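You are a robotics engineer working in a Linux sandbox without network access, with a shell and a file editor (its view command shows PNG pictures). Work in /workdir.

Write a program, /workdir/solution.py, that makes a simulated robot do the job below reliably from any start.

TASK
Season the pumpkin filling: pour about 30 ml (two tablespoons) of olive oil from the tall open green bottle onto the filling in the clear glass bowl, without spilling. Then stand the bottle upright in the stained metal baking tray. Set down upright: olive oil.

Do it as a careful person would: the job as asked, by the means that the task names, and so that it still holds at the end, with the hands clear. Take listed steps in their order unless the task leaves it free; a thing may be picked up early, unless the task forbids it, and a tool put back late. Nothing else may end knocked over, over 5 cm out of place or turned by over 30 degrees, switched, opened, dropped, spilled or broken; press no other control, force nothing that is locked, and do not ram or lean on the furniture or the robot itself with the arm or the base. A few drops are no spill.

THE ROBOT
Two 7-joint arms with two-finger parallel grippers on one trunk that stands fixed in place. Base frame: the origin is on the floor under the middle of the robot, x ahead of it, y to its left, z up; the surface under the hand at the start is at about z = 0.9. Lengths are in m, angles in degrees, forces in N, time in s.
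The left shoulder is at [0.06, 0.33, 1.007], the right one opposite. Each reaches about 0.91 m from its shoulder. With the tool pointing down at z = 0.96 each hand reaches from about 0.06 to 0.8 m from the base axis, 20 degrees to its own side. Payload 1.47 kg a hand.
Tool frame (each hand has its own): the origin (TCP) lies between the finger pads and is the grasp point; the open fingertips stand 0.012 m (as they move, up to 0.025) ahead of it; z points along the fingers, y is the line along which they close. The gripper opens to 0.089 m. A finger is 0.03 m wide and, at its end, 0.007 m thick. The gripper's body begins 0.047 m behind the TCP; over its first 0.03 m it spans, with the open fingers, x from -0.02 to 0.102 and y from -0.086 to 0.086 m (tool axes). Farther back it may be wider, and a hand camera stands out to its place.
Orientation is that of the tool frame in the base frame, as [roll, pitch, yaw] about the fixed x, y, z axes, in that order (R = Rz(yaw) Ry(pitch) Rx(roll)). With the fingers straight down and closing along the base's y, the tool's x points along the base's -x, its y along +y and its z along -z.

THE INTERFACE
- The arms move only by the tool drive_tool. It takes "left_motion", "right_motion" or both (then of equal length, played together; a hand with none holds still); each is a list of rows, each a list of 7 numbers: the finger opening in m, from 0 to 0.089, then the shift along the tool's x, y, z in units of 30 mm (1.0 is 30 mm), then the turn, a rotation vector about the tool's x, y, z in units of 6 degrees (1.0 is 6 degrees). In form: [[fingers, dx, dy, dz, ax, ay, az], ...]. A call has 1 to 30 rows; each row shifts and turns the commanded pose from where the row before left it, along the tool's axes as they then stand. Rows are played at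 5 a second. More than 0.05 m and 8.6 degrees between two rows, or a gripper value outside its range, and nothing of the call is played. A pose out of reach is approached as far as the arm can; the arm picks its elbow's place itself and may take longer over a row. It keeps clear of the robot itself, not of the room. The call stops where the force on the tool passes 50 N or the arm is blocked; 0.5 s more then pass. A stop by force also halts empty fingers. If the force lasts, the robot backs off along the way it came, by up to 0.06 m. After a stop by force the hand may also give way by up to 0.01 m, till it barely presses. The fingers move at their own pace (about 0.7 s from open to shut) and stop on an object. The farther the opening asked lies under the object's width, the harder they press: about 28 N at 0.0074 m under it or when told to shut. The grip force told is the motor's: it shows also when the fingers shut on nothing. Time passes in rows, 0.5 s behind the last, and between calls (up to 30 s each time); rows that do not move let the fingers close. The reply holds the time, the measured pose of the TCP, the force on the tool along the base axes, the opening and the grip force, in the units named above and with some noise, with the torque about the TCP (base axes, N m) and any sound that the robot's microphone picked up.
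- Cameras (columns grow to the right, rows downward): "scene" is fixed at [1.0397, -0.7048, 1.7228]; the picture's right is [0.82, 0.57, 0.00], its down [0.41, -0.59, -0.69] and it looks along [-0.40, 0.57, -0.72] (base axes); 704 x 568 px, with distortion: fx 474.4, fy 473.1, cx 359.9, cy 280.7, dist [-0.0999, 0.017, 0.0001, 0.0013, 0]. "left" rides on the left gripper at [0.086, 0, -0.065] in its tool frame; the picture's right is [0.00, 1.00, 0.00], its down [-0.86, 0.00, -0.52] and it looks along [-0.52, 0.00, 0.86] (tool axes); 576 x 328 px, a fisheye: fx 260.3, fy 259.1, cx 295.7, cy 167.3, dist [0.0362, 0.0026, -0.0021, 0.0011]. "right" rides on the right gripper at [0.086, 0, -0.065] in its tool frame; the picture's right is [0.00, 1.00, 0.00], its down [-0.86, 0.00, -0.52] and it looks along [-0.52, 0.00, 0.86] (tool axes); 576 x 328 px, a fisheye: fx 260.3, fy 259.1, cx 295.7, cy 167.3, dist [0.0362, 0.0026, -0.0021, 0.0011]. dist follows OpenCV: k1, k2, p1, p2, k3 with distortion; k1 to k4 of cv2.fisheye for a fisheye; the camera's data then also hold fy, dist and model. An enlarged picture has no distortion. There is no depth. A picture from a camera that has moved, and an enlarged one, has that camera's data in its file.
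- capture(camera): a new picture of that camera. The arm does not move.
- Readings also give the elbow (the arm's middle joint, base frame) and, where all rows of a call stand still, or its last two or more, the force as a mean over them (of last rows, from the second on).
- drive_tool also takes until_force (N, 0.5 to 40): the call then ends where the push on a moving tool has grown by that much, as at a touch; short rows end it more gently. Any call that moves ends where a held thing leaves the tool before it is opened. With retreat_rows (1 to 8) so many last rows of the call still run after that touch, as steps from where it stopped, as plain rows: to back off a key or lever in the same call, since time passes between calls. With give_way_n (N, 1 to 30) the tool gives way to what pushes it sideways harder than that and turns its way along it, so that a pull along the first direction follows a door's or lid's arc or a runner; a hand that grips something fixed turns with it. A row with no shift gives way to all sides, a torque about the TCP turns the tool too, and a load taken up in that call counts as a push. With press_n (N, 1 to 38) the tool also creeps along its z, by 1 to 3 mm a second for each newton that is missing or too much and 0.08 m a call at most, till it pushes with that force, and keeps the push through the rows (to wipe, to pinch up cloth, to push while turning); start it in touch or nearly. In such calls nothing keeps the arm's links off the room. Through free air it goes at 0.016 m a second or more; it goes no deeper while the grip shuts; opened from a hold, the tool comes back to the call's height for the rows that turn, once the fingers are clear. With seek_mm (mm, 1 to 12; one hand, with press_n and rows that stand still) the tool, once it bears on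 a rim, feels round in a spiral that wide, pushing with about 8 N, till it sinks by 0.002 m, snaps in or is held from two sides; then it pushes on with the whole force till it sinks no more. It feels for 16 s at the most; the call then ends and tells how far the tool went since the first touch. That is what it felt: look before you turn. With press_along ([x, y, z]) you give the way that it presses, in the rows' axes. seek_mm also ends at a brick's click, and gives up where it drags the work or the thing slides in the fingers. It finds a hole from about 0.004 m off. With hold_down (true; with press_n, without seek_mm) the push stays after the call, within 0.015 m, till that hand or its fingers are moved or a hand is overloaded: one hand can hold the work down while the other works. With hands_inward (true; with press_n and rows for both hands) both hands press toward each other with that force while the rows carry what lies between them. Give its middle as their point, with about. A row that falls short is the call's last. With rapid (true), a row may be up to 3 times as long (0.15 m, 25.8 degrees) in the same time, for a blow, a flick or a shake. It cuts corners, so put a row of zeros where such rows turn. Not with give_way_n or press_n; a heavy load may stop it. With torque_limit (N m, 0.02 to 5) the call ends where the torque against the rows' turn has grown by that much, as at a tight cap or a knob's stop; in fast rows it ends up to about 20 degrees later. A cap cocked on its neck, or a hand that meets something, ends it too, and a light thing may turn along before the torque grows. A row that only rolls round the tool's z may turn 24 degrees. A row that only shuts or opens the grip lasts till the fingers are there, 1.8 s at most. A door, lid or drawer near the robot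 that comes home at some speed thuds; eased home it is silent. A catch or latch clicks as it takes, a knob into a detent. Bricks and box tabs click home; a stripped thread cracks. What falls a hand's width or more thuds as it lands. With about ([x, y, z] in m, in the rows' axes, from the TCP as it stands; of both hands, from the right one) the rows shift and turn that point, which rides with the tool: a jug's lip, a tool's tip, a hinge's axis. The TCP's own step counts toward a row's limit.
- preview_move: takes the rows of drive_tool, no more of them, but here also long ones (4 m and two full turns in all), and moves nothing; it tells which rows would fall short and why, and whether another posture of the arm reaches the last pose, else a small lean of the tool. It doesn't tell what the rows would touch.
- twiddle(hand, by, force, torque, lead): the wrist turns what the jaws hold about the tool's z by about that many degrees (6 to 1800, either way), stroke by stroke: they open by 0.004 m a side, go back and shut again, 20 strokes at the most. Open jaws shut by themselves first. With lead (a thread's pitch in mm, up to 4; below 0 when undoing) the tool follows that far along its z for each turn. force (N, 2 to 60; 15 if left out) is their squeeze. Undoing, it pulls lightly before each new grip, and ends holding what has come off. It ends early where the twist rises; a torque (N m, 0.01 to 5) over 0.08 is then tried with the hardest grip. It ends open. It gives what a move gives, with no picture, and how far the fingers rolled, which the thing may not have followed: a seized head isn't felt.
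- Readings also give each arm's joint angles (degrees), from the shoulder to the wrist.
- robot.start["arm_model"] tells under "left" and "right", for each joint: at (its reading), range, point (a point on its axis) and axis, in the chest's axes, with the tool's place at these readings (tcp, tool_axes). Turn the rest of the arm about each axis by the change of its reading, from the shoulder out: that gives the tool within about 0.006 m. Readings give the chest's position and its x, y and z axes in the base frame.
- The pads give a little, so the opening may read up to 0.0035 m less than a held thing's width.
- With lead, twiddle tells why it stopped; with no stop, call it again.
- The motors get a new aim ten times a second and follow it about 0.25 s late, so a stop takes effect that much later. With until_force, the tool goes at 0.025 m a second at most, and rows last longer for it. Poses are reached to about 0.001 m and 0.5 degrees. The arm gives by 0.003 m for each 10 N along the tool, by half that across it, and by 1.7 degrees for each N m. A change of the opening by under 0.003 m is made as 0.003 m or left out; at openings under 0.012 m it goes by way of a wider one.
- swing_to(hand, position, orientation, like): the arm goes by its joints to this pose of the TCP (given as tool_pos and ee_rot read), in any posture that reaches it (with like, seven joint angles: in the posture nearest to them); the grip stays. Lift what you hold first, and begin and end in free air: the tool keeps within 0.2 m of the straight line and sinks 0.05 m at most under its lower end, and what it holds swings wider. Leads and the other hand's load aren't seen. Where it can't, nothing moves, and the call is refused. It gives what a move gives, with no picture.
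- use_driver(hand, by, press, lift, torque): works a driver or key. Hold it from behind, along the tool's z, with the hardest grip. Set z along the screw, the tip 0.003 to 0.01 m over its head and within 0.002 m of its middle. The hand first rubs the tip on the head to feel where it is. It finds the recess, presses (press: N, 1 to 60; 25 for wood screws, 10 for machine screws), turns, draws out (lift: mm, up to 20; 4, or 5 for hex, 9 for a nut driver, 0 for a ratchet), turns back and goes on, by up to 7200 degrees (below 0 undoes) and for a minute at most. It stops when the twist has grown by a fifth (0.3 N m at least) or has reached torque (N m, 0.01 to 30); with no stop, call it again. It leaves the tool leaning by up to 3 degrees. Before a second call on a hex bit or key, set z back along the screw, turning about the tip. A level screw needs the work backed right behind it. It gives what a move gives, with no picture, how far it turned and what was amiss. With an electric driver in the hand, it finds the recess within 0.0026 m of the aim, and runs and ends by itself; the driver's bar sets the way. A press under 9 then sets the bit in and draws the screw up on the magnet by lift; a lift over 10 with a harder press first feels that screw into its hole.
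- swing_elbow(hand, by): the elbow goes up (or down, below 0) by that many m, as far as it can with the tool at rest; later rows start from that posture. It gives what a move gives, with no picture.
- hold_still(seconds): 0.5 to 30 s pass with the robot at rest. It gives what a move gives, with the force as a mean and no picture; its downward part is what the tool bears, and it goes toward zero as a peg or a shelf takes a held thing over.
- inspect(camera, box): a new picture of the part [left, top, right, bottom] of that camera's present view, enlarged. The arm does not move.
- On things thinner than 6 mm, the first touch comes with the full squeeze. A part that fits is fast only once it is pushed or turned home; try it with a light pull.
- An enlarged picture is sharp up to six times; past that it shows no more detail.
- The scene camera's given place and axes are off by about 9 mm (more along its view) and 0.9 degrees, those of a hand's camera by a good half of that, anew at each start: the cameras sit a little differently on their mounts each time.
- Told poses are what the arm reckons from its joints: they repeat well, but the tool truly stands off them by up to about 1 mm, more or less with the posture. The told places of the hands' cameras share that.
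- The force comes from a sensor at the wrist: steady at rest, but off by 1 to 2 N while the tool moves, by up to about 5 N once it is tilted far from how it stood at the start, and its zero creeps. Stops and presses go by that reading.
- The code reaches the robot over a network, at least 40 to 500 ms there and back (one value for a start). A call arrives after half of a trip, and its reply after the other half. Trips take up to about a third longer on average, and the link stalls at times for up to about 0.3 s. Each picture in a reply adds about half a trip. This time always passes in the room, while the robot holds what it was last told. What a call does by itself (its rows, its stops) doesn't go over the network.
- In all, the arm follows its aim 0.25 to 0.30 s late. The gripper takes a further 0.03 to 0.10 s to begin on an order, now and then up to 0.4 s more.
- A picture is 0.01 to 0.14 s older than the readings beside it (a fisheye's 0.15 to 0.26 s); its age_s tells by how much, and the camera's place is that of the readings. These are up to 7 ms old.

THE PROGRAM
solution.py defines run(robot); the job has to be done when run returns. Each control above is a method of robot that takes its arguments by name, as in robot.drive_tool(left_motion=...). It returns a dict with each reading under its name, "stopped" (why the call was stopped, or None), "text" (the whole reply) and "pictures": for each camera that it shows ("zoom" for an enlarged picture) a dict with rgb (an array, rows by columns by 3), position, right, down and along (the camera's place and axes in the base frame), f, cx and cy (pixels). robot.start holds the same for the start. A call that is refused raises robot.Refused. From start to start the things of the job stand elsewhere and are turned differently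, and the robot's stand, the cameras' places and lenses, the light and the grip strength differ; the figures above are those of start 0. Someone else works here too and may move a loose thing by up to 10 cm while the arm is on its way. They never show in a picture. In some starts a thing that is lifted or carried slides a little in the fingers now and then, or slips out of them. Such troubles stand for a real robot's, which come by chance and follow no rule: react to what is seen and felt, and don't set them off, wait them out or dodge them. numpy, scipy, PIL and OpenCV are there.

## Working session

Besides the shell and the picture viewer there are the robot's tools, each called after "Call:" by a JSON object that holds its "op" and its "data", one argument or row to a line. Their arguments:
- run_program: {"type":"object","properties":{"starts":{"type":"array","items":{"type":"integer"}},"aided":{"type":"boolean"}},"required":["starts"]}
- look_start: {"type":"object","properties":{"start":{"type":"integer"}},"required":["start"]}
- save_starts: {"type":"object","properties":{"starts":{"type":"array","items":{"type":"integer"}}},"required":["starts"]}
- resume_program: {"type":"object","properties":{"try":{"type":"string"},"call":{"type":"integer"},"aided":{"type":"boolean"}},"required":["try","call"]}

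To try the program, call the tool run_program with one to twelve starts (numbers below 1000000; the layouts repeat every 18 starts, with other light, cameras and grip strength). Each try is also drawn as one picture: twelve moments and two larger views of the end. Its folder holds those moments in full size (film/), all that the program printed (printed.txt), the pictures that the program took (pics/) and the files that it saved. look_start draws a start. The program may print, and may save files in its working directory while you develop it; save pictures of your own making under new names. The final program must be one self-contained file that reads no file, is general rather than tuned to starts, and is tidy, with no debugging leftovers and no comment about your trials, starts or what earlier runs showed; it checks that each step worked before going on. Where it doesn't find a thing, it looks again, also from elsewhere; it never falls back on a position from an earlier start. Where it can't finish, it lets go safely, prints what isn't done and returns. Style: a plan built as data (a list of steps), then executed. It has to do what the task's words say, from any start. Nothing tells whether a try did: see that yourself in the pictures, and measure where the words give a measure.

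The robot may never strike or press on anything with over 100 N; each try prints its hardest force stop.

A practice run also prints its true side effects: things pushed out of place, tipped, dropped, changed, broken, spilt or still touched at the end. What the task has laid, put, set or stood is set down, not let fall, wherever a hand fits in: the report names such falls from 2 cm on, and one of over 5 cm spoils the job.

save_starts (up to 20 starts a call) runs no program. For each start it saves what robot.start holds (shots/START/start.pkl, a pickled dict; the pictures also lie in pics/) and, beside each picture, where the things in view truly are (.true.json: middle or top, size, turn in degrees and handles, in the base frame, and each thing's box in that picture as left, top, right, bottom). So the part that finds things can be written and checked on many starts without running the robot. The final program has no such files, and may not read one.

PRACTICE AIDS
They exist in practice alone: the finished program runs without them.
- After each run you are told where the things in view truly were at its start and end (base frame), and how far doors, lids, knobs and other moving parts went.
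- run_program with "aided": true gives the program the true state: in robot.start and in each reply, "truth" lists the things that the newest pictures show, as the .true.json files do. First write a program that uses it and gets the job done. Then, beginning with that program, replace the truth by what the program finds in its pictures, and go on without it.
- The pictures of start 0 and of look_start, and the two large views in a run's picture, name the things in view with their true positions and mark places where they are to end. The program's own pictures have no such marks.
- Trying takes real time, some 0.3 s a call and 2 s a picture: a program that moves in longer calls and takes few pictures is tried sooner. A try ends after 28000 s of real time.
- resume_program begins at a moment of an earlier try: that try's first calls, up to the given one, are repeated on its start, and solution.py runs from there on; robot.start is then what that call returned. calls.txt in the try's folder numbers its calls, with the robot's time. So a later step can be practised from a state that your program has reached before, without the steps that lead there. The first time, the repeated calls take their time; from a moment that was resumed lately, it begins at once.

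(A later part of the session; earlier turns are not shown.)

View /workdir/pics/scenes0.png

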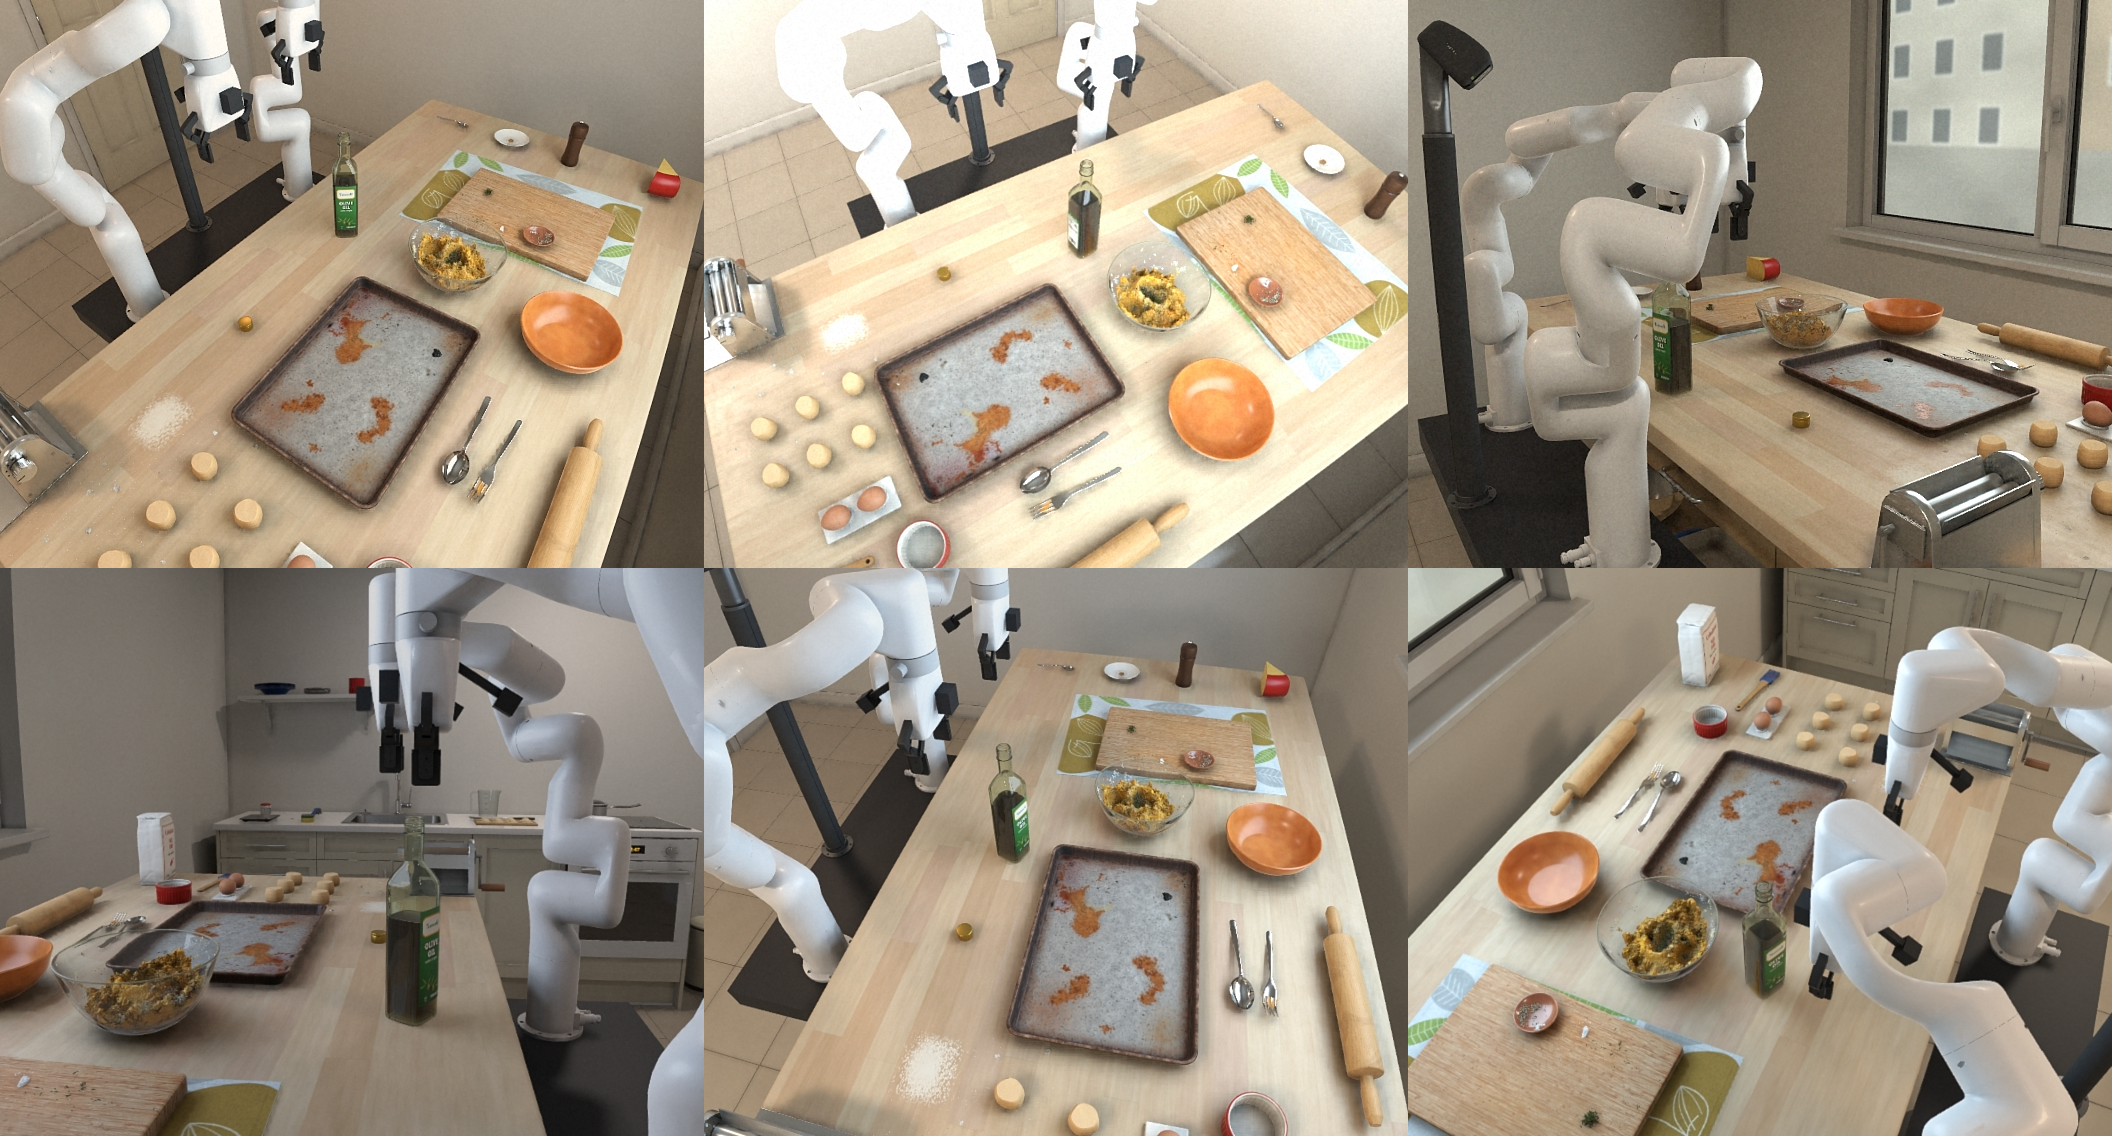

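View /workdir/pics/scenes1.png

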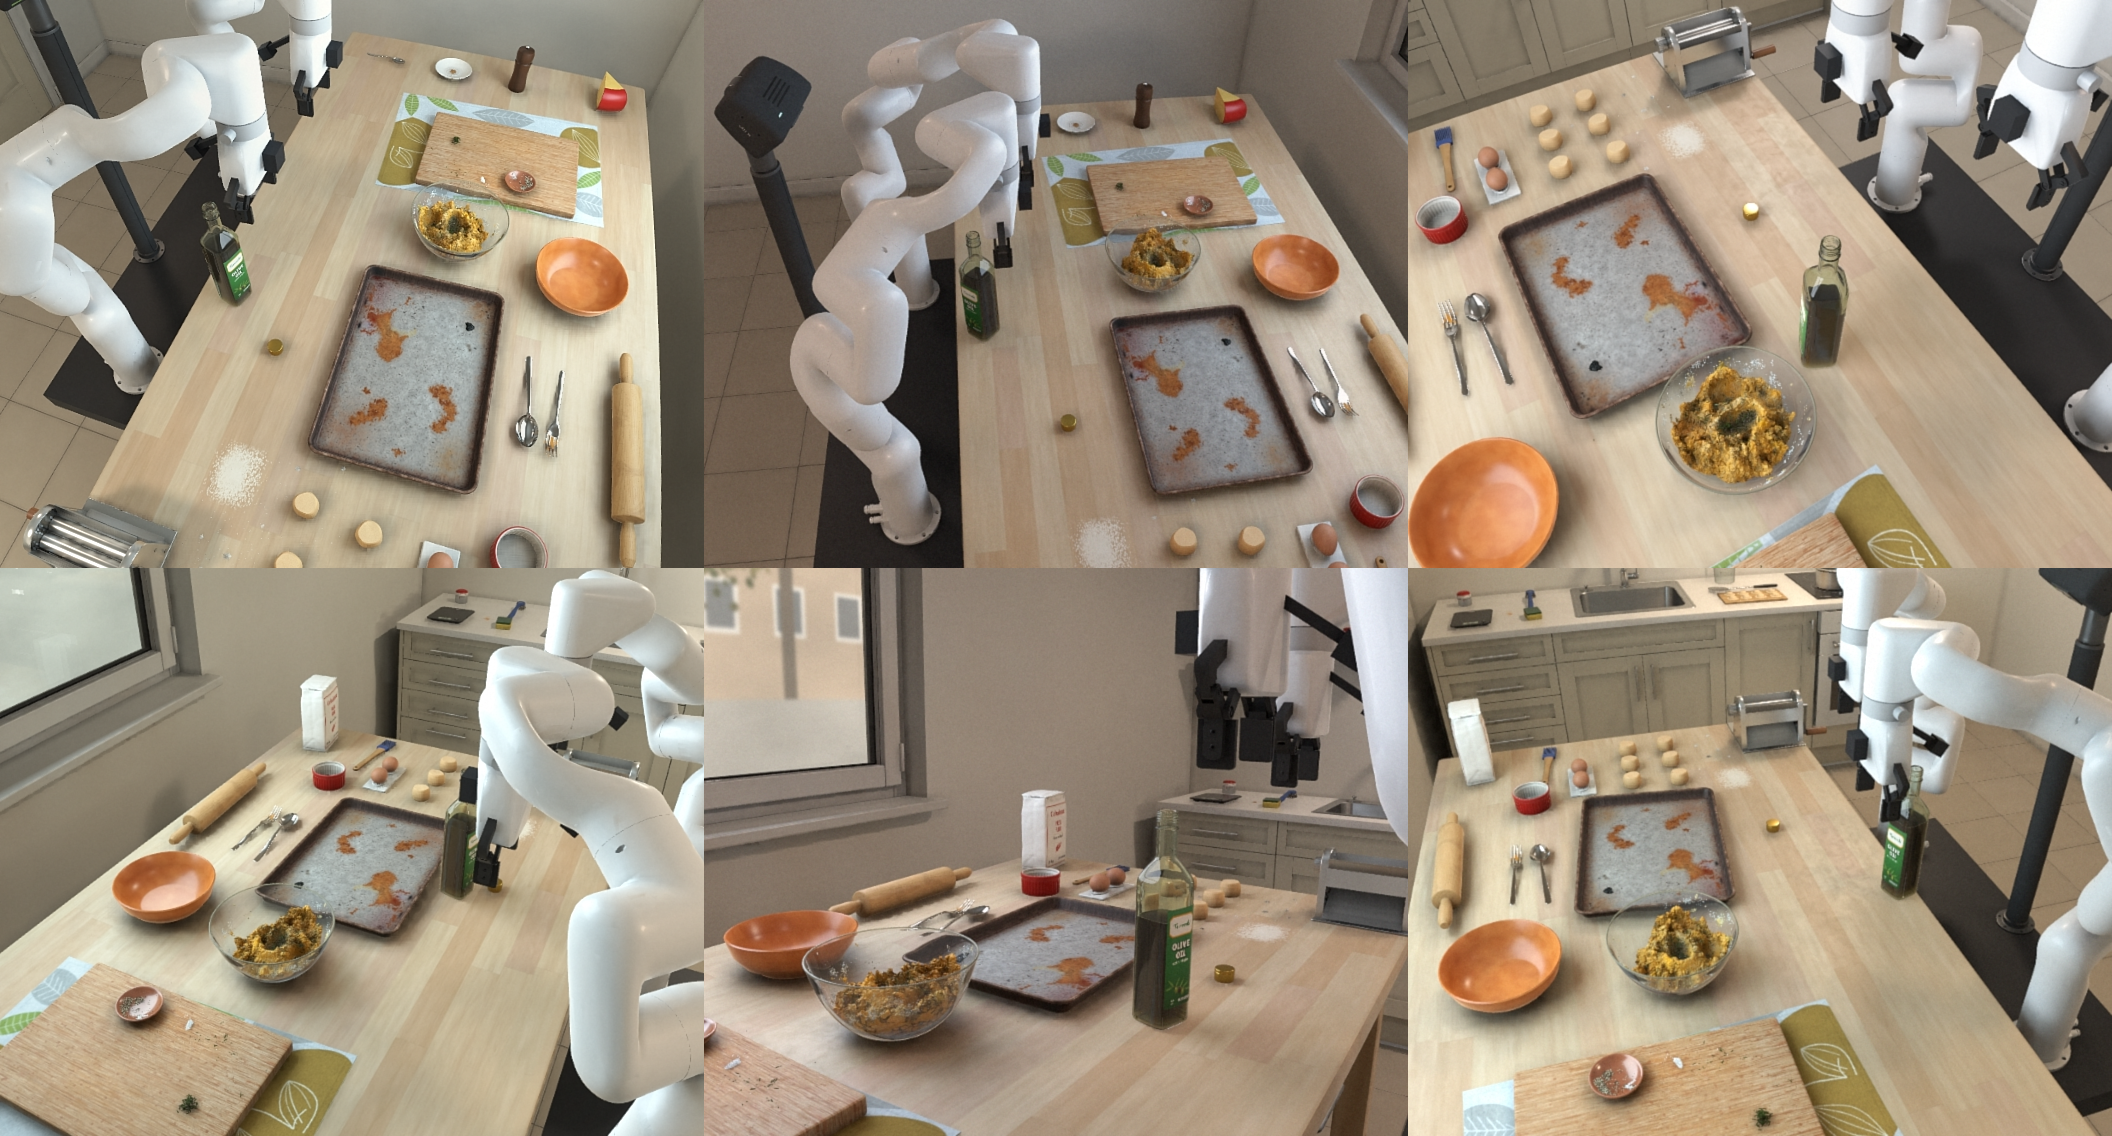

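View /workdir/pics/scenes2.png

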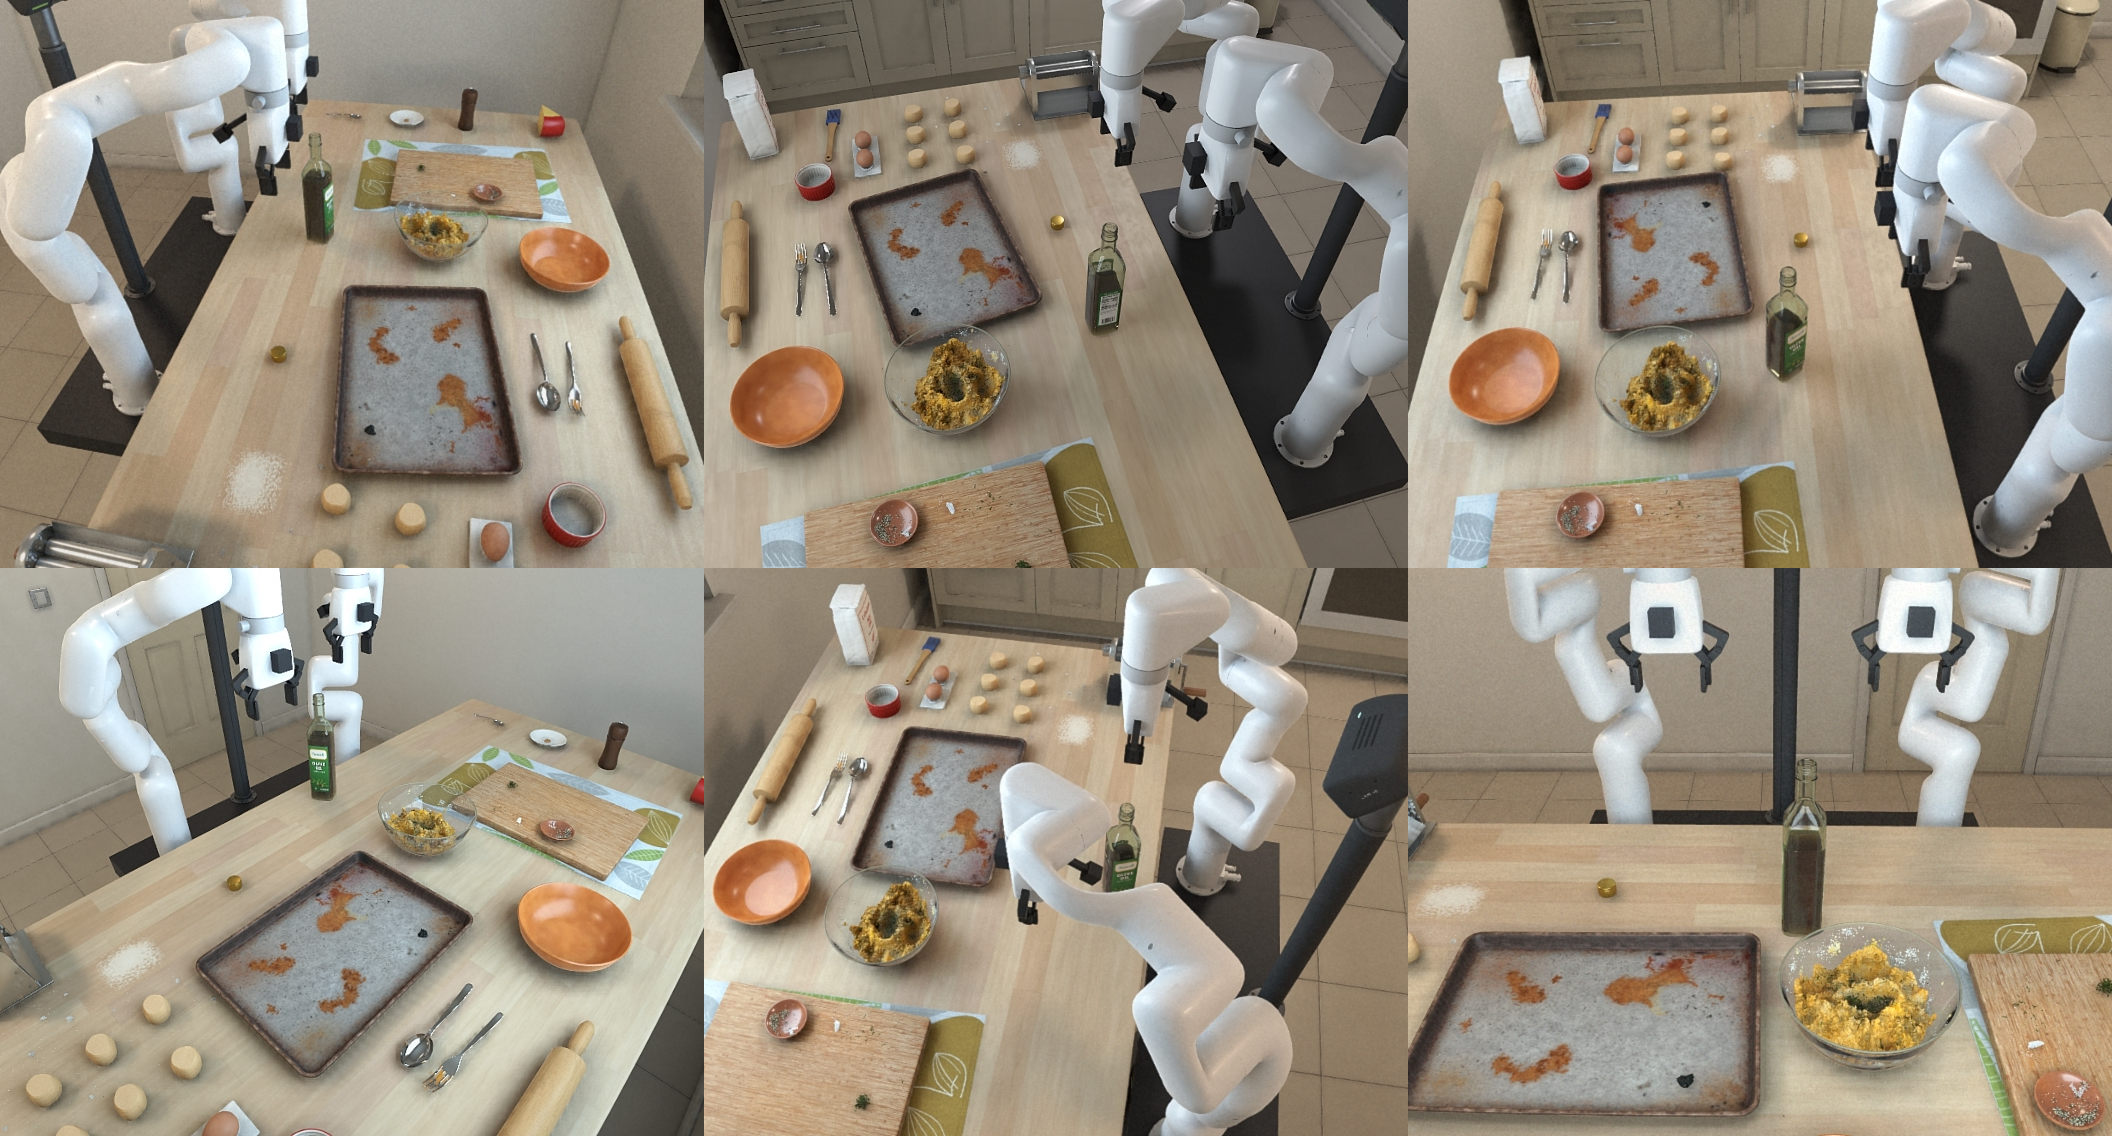

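```bash
cd /workdir; python3 -c "
import json,pickle
import numpy as np
from PIL import Image
for g in range(1):
    W=Image.new('RGB',(576*4,328*4))
    for i,s in enumerate([1,2,3,6,7,9,11,17]):
        d=pickle.load(open(f'shots/{s}/start.pkl','rb'))
        for j,c in enumerate(['right','left']):
            k=i*2+j
            W.paste(Image.fromarray(d['pictures'][c]['rgb']),((k%4)*576,(k//4)*328))
    W.save(f'pics/hands{g}.png')
for s in range(18):
    d=pickle.load(open(f'shots/{s}/start.pkl','rb'))
    p=d['pictures']['left'];q=d['pictures']['right']
    print(s,p['f'],p['cx'],p['cy'],p['dist'],p['rgb'].shape,q['f'],p['position']-np.array(d['left_tool_pos']),p['along'], d['pictures']['scene']['model'])
"
```

```text
0 260.3 295.7 167.3 [ 0.0362  0.0026 -0.0021  0.0011] (328, 576, 3) 260.3 [-0.0867 -0.0015  0.0651] [ 5.169e-01  4.000e-04 -8.561e-01] radial
1 260.3 295.7 167.3 [ 0.0362  0.0026 -0.0021  0.0011] (328, 576, 3) 260.3 [-0.0849  0.0004  0.065 ] [ 5.161e-01  8.000e-04 -8.565e-01] radial
2 260.3 295.7 167.3 [ 0.0362  0.0026 -0.0021  0.0011] (328, 576, 3) 260.3 [-0.0857 -0.0014  0.0647] [ 0.5155 -0.0026 -0.8569] radial
3 260.3 295.7 167.3 [ 0.0362  0.0026 -0.0021  0.0011] (328, 576, 3) 260.3 [-0.0879 -0.0004  0.0648] [ 0.5159 -0.0016 -0.8566] radial
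4 260.3 295.7 167.3 [ 0.0362  0.0026 -0.0021  0.0011] (328, 576, 3) 260.3 [-0.088   0.0005  0.0645] [ 5.186e-01 -5.000e-04 -8.551e-01] radial
5 260.3 295.7 167.3 [ 0.0362  0.0026 -0.0021  0.0011] (328, 576, 3) 260.3 [-0.0873  0.0007  0.0648] [ 0.5172  0.0012 -0.8558] radial
6 260.3 295.7 167.3 [ 0.0362  0.0026 -0.0021  0.0011] (328, 576, 3) 260.3 [-0.0842 -0.0013  0.063 ] [ 5.172e-01  5.000e-04 -8.558e-01] radial
7 260.3 295.7 167.3 [ 0.0362  0.0026 -0.0021  0.0011] (328, 576, 3) 260.3 [-0.0863 -0.0015  0.0647] [ 0.516  -0.001  -0.8566] radial
8 260.3 295.7 167.3 [ 0.0362  0.0026 -0.0021  0.0011] (328, 576, 3) 260.3 [-0.0874  0.0017  0.0648] [ 5.163e-01 -6.000e-04 -8.564e-01] radial
9 260.3 295.7 167.3 [ 0.0362  0.0026 -0.0021  0.0011] (328, 576, 3) 260.3 [-0.0862 -0.0013  0.0647] [ 0.5169 -0.001  -0.8561] radial
10 260.3 295.7 167.3 [ 0.0362  0.0026 -0.0021  0.0011] (328, 576, 3) 260.3 [-0.0881 -0.0006  0.065 ] [ 0.5164  0.0015 -0.8564] radial
11 260.3 295.7 167.3 [ 0.0362  0.0026 -0.0021  0.0011] (328, 576, 3) 260.3 [-0.0868 -0.0015  0.0649] [ 0.5153 -0.001  -0.857 ] radial
12 260.3 295.7 167.3 [ 0.0362  0.0026 -0.0021  0.0011] (328, 576, 3) 260.3 [-0.0867  0.0017  0.0649] [ 5.180e-01 -6.000e-04 -8.553e-01] radial
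13 260.3 295.7 167.3 [ 0.0362  0.0026 -0.0021  0.0011] (328, 576, 3) 260.3 [-0.0879  0.0003  0.0651] [ 0.5163 -0.0009 -0.8564] radial
14 260.3 295.7 167.3 [ 0.0362  0.0026 -0.0021  0.0011] (328, 576, 3) 260.3 [-0.0859  0.0017  0.065 ] [ 5.157e-01  5.000e-04 -8.568e-01] radial
15 260.3 295.7 167.3 [ 0.0362  0.0026 -0.0021  0.0011] (328, 576, 3) 260.3 [-0.0866 -0.002   0.0645] [ 5.165e-01 -7.000e-04 -8.563e-01] radial
16 260.3 295.7 167.3 [ 0.0362  0.0026 -0.0021  0.0011] (328, 576, 3) 260.3 [-0.0851  0.0012  0.0646] [ 5.176e-01  1.000e-04 -8.557e-01] radial
17 260.3 295.7 167.3 [ 0.0362  0.0026 -0.0021  0.0011] (328, 576, 3) 260.3 [-0.086   0.0015  0.0649] [ 5.174e-01  5.000e-04 -8.558e-01] radial
```

View /workdir/pics/hands0.png

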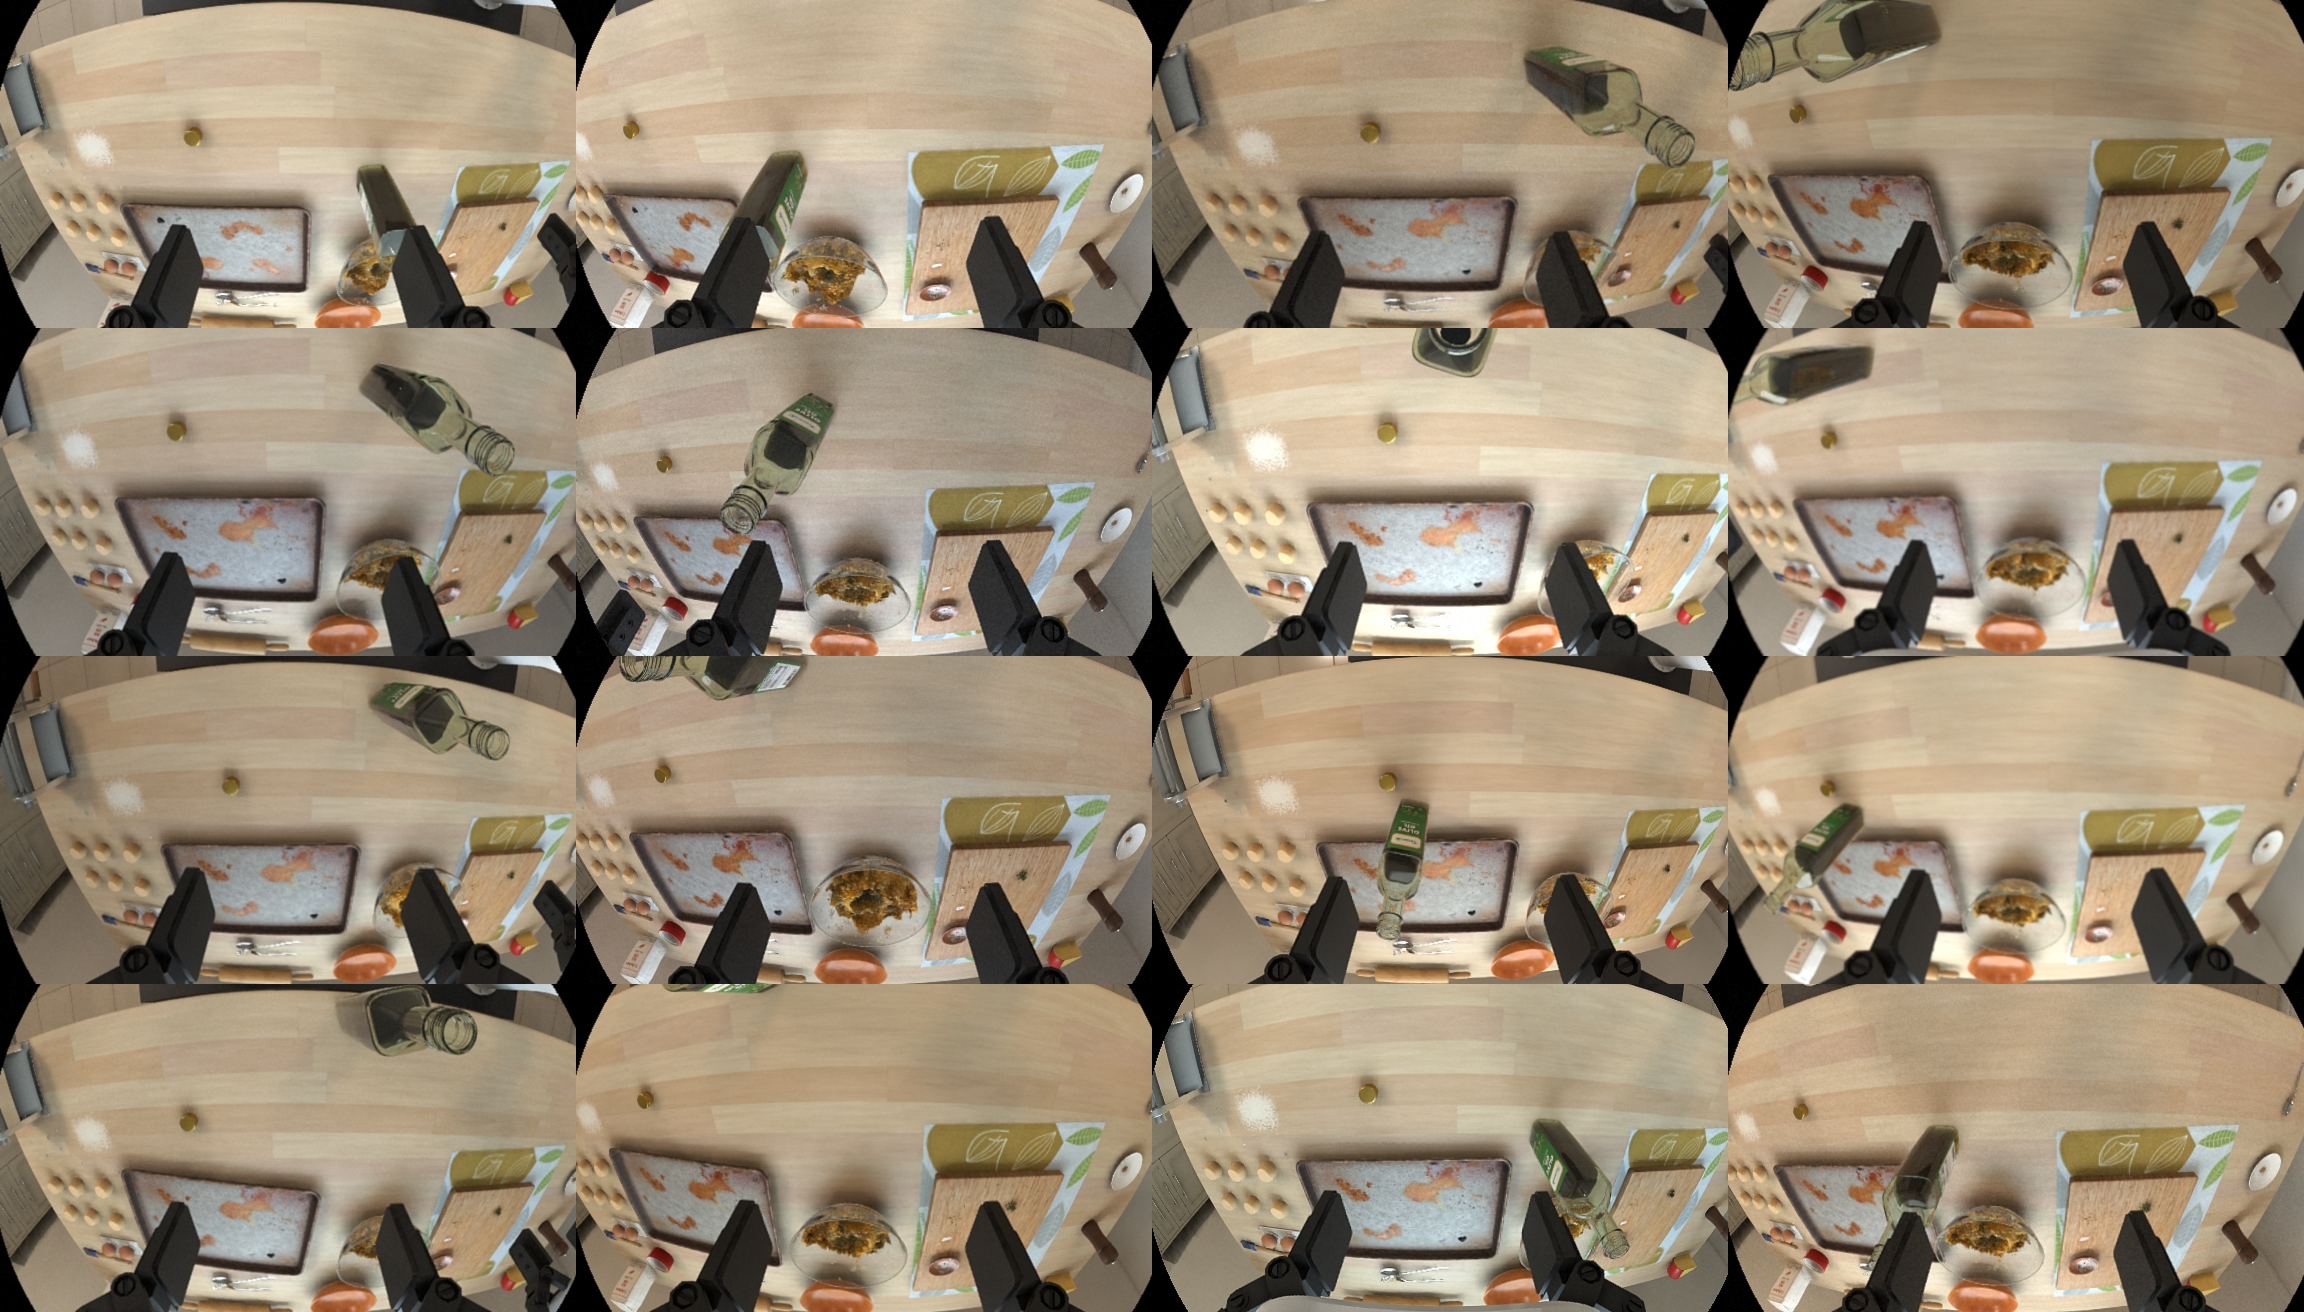

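```bash
mkdir -p /workdir/dev; cd /workdir; cat > dev/kin.py <<'EOF'
import numpy as np
from scipy.spatial.transform import Rotation as Rot

def rotvec(v):
    return Rot.from_rotvec(v).as_matrix()

def euler(rpy):
    return Rot.from_euler('xyz', rpy, degrees=True).as_matrix()

def to_euler(R):
    import warnings
    with warnings.catch_warnings():
        warnings.simplefilter('ignore')
        return Rot.from_matrix(R).as_euler('xyz', degrees=True)

def skew(a):
    return np.array([[0,-a[2],a[1]],[a[2],0,-a[0]],[-a[1],a[0],0.]])

class Chain:
    def __init__(s, start, hand):
        m = start['arm_model'][hand]
        C = np.array(start['chest axes'], float).T
        o = np.array(start['chest position'], float)
        s.q0 = np.radians(m['at'])
        s.lim = np.radians(m['range'])
        s.pt = np.array(m['point']) @ C.T + o
        ax = np.array(m['axis']) @ C.T
        s.ax = ax / np.linalg.norm(ax, axis=1)[:, None]
        s.K = np.array([skew(a) for a in s.ax]); s.K2 = s.K @ s.K
        s.tcp = C @ np.array(m['tcp']) + o
        s.R0 = C @ np.array(m['tool_axes']).T
    def fk(s, q):
        d = q - s.q0
        E = np.eye(3) + np.sin(d)[:, None, None]*s.K + (1-np.cos(d))[:, None, None]*s.K2
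        R = np.eye(3); t = np.zeros(3); P = np.empty((7,3)); A = np.empty((7,3))
        for i in range(7):
            P[i] = R @ s.pt[i] + t; A[i] = R @ s.ax[i]
            R = R @ E[i]
            t = P[i] - R @ s.pt[i]
        return R @ s.tcp + t, R @ s.R0, P, A
    def ik(s, p, R, q, it=60, margin=0.05):
        q = q.copy()
        for _ in range(it):
            pc, Rc, P, A = s.fk(q)
            e = np.r_[p-pc, 0.3*Rot.from_matrix(R @ Rc.T).as_rotvec()]
            if np.linalg.norm(e) < 3e-4: return q
            J = np.vstack([np.cross(A, pc-P).T, 0.3*A.T])
            dq = J.T @ np.linalg.solve(J@J.T + 1e-4*np.eye(6), e)
            dq *= min(1, 0.4/np.abs(dq).max())
            q = np.clip(q+dq, s.lim[:,0]+margin, s.lim[:,1]-margin)
        return None

def side(az):
    a = np.radians(az)
    z = np.array([np.cos(a), np.sin(a), 0]); x = np.array([0,0,1.])
    return np.column_stack([x, np.cross(z,x), z])
EOF
cat > dev/feas.py <<'EOF'
import pickle,sys
from kin import *
d=pickle.load(open('../shots/0/start.pkl','rb'))
rng=np.random.default_rng(0)
for hand in ['right','left']:
    c=Chain(d,hand)
    print(hand, np.round(c.fk(np.zeros(7))[2],3), np.round(c.fk(np.zeros(7))[3],2), np.round(c.fk(np.zeros(7))[1],2), c.fk(np.zeros(7))[0])
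c=Chain(d,'right')
for p,az in [((0.44,0.095,1.03),38),((0.7,-0.26,1.03),0),((0.26,-0.146,1.03),72),((0.26,-0.146,1.03),162),((0.47,-0.31,1.03),-14),((0.47,-0.31,1.03),76)]:
    print(p,az)
    sols=[]
    for k in range(60):
        q=c.ik(np.array(p),side(az),rng.uniform(c.lim[:,0],c.lim[:,1]))
        if q is None: continue
        _,_,P,A=c.fk(q)
        if min(P[2:,2])<1.0: continue
        sols.append(np.r_[np.degrees(q),P[3]*100,P[4]*100])
    sols.sort(key=lambda r:r[0])
    for r in sols[:12]: print('   ',np.round(r).astype(int))
EOF
cd dev; python3 feas.py
cat kin.py > ../solution.py; cat >> ../solution.py <<'EOF'

def run(robot):
    print(robot.start.get('truth'))
    for s in (0.5,0.5,2,2,2,5,5,5,10,10,10):
        r=robot.hold_still(seconds=s)
        print(s, r['time'], r['right_wrist_force'], r['right_moment'], r['left_wrist_force'])
    print(r['text']); print(list(r.keys()))
    r=robot.preview_move(right_motion=[[0.089,0,0,-3,0,0,0],[0.089,0,0,0,0,15,0],[0.089,0,0,30,0,0,0]])
    print(r)
    r=robot.inspect(camera='scene', box=[290,125,400,245])
    print(r['text']); print({k:(v.shape if k=='rgb' else v) for k,v in r['pictures']['zoom'].items()})
    r=robot.drive_tool(right_motion=[[0.089,0,0,-1,0,0,0]]*3,left_motion=[[0.089,0,0,-1,0,0,0]]*3)
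    print(r['text']); print(r['pictures'].keys())
    r=robot.inspect(camera='right', box=[380,80,540,240])
    print(r['text']); print({k:(v.shape if k=='rgb' else v) for k,v in r['pictures']['zoom'].items()})
    r=robot.capture(camera='left')
    print(r['text'], r.get('truth'))
    print([x for x in dir(robot)])
EOF
```

```text
right [[ 0.06  -0.33   1.007]
 [ 0.06  -0.33   1.007]
 [ 0.06  -0.33   1.3  ]
 [ 0.112 -0.33   1.3  ]
 [ 0.035 -0.33   1.643]
 [ 0.035 -0.33   1.643]
 [-0.041 -0.33   1.739]] [[ 0.  0.  1.]
 [-0.  1.  0.]
 [ 0. -0.  1.]
 [-0.  1.  0.]
 [ 0. -0.  1.]
 [-0.  1.  0.]
 [ 0. -0.  1.]] [[-1. -0.  0.]
 [ 0. -1. -0.]
 [ 0. -0.  1.]] [-0.04087124 -0.32994823  1.88927827]
left [[ 0.06   0.33   1.007]
 [ 0.06   0.33   1.007]
 [ 0.06   0.33   1.3  ]
 [ 0.112  0.33   1.3  ]
 [ 0.035  0.33   1.643]
 [ 0.035  0.33   1.643]
 [-0.041  0.33   1.739]] [[ 0.  0. -1.]
 [-0.  1.  0.]
 [ 0.  0. -1.]
 [-0.  1.  0.]
 [ 0.  0. -1.]
 [-0.  1.  0.]
 [ 0.  0. -1.]] [[-1. -0. -0.]
 [ 0. -1. -0.]
 [-0. -0.  1.]] [-0.0411859   0.33013168  1.88922626]
(0.44, 0.095, 1.03) 38
    [-152    4 -155  140 -160   48  168    8  -30  130   26   -7  110]
    [-135    3 -172  140 -160   49  167    8  -30  130   26   -7  110]
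    [-135    3 -172  140 -160   49  167    8  -30  130   26   -7  110]
    [ -41   45   96  144 -165   63  126   25  -42  122   28  -11  107]
    [ -40   49   96  144 -165   64  122   26  -43  120   28  -11  107]
    [  20   -4   33  140 -160   48  169    7  -29  130   25   -7  110]
    [  64   -3  -11  141 -160   49  166    8  -30  130   26   -7  110]
    [ 100   -5  -47  141 -160   50  163   10  -31  130   26   -7  110]
    [ 115   -7  -61  141 -160   51  161   11  -32  130   26   -8  110]
    [ 140  -52  -85  144 -166   64  120   27  -44  119   29  -11  107]
    [ 143   59  -93  136 -172   34 -128  -11  -14  116   21   -1  108]
    [ 145   42  -94  137 -166   37 -149   -7  -18  123   22   -3  109]
(0.7, -0.26, 1.03) 0
    [-111  -85   89  129   -3  -60   88   22   -8  103   45  -34  103]
    [ -67   40   81  127 -169   52  133   18  -49  122   45  -32  108]
    [ -55   21   66  126 -168   49  153   17  -40  127   45  -29  110]
    [  67   18  -61  124 -169   42 -172   15  -24  128   45  -25  111]
    [ 112  -44  -98  127 -170   53  129   19  -50  121   45  -32  108]
    [ 124  -22 -113  126 -168   49  152   17  -41  127   45  -30  110]
    [135 -90 -86 123   3 -77 -93  30 -50 101  45 -18 103]
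(0.26, -0.146, 1.03) 72
    [-117   88   96  166 -172  -22   88   -3  -61  102   26  -40  103]
(0.26, -0.146, 1.03) 162
    [ -54   37   72  121   28  113 -129   21  -45  123   48  -28  108]
    [ -46   28   61  120   32  118 -136   20  -41  125   48  -27  109]
    [  64   29  -60  115   41  144 -172   17  -20  125   49  -23  111]
    [ 73  43 -74 112  39 153 172  17 -14 121  50 -21 111]
    [ 73  43 -74 112  39 153 172  17 -14 121  50 -21 111]
    [ 75  49 -78 111  37 157 166  17 -12 119  50 -20 110]
    [ 77  82 -90 104   3 170 101  18  -6 105  52 -15 104]
    [118 -83 -89 124   6 100 -93  24 -56 104  47 -29 103]
    [ 119  -62  -95  123   17  104 -110   23  -53  114   47  -29  106]
    [ 134  -28 -118  120   32  117 -136   20  -41  125   48  -27  108]
(0.47, -0.31, 1.03) -14
    [-172   38 -172  169 -140   47  156   -8  -34  127   22  -28  110]
    [-172   38 -172  169 -140   47  156   -8  -34  127   22  -28  110]
    [-154   39  169  171 -141   54  146   -6  -40  127   22  -29  109]
    [-108   78  109  176 -162   83  101    2  -61  109   21  -32  104]
    [-105   91   98  177 -172   86   88    4  -63  101   21  -32  103]
    [-105   91   98  177 -172   86   88    4  -63  101   21  -32  103]
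    [-69 -77  85 177   4 -53  74   1  -5 108  21 -32 101]
    [ -32  -51   50  165 -146   28 -172  -10  -19  122   23  -24  111]
    [ -32  -51   50  165 -146   28 -172  -10  -19  122   23  -24  111]
    [ -32  -51   50  165 -146   28 -172  -10  -19  122   23  -24  111]
    [ -32  -51   50  165 -146   28 -172  -10  -19  122   23  -24  111]
    [  73  -82  -75  177 -165   84   97    3  -62  106   21  -32  104]
(0.47, -0.31, 1.03) 76
    [-113   74   93  139   21   51 -103    0  -61  109   34  -53  105]
    [-112   40   87  135   53   71 -127    4  -53  123   35  -53  108]
    [-104   18   74  134   66   89 -136    8  -44  128   36  -54  108]
    [ -31    6   -3  132   75  104 -140   13  -37  129   36  -54  109]
    [ -16    6  -19  132   75  105 -141   13  -37  129   36  -54  109]
    [  33   17  -72  132   82  118 -143   17  -32  128   37  -54  109]
    [  41   70  -96  134  120  165 -132   30  -19  111   36  -54  108]
    [  95  -84  -92  106 -172  -55   86   14  -62  104   48  -57  102]
    [ 153   -6  172  132   75  104 -140   13  -37  129   36  -54  109]
```

Call:
{"op": "run_program", "data": {
  "starts": [0],
  "aided": true
}}

```text
start 0: the program ran to its end; ended at 64 s after 16 calls; force stops 0; side effects: none; picture: runs/002_start0/film.png
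truly, at the start (base frame, m): olive oil bottle middle [0.439, 0.095, 1.044], turned 38.0 degrees; glass mixing bowl middle [0.752, 0.102, 0.951], turned -90.0 degrees; baking tray top [0.739, -0.26, 0.902], turned -89.0 degrees; lid middle [0.45, -0.3, 0.91], turned -90.0 degrees
truly, at the end (base frame, m): olive oil bottle middle [0.439, 0.095, 1.044], turned 38.0 degrees; glass mixing bowl middle [0.752, 0.102, 0.951], turned -90.0 degrees; baking tray top [0.739, -0.26, 0.902], turned -89.0 degrees
tilt': 0, 'foot_top_z': [0.9, 0.92]}], 'pictures': {}}
4.65 times; it has an f, cx and cy of its own
{'position': array([ 1.0397, -0.7048,  1.7228]), 'right': array([0.8191, 0.5736, 0.    ]), 'down': array([ 0.4128, -0.5895, -0.6943]), 'along': array([-0.3983,  0.5687, -0.7196]), 'f': 2206.5, 'cx': 422.7, 'cy': 736.2, 'age_s': 0.074, 'rgb': (570, 704, 3)}
time: 62.6
left_tool_pos: [0.2912, 0.1331, 1.3686]
left_ee_rot: [-179.8, 0.2, -180.0]
left_wrist_force: [-0.3, -0.1, -0.6]
left_moment: [0.0, -0.07, 0.0]
left_finger_gap: 0.0888
left_grip_force: 0.1
left_joint angles: [40.7, 9.9, -0.6, 23.7, 0.2, 146.2, -139.7]
left_elbow: [0.1381, 0.2641, 1.287]
left hand out of reach, approached as far as the arm can: row 3 (row 3: the arm is stretched; short by 0.011 m and 0.0 degrees)
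right_tool_pos: [0.3519, -0.1724, 1.3518]
right_ee_rot: [179.9, 0.2, -180.0]
right_wrist_force: [0.0, -0.4, -0.2]
right_moment: [0.05, 0.02, -0.01]
right_finger_gap: 0.0888
right_grip_force: 0.1
right_joint angles: [61.8, 7.0, -43.5, 36.9, 7.2, 137.5, -156.1]
right_elbow: [0.1269, -0.282, 1.293]
left joints allow a turn about the tool's z of: [30.0, -320.0]
right joints allow a turn about the tool's z of: [350.0, -20.0]
chest position: [-0.0001, -0.0001, 1.007]
chest axes: [[1.0, 0.0, 0.0], [0.0, 1.0, 0.0002], [0.0, -0.0002, 1.0]]
dict_keys([])
2.17 times; it has an f, cx and cy of its own
{'position': array([ 0.2657, -0.1727,  1.4152]), 'right': array([8.0e-04, 1.0e+00, 1.4e-03]), 'down': array([ 0.8556, -0.0014,  0.5176]), 'along': array([ 5.176e-01,  7.000e-04, -8.556e-01]), 'f': 564.9, 'cx': -189.2, 'cy': 312.7, 'age_s': 0.23, 'rgb': (576, 576, 3)}
taken [{'name': 'olive oil bottle', 'centre': [0.439, 0.095, 1.044], 'size': [0.062, 0.062, 0.288], 'yaw': 38.0, 'tilt': 0, 'foot_top_z': [0.9, 1.188]}, {'name': 'glass mixing bowl', 'centre': [0.752, 0.102, 0.951], 'size': [0.226, 0.226, 0.101], 'yaw': -90.0, 'tilt': 0, 'foot_top_z': [0.9, 1.001]}, {'name': 'baking tray', 'top': [0.739, -0.26, 0.902], 'size': [0.408, 0.278], 'yaw': -89.0}]
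['Refused', '__class__', '__delattr__', '__dict__', '__dir__', '__doc__', '__eq__', '__firstlineno__', '__format__', '__ge__', '__getattr__', '__getattribute__', '__getstate__', '__gt__', '__hash__', '__init__', '__init_subclass__', '__le__', '__lt__', '__module__', '__ne__', '__new__', '__reduce__', '__reduce_ex__', '__repr__', '__setattr__', '__sizeof__', '__static_attributes__', '__str__', '__subclasshook__', '__weakref__', '_answer', '_n', 'start']
```

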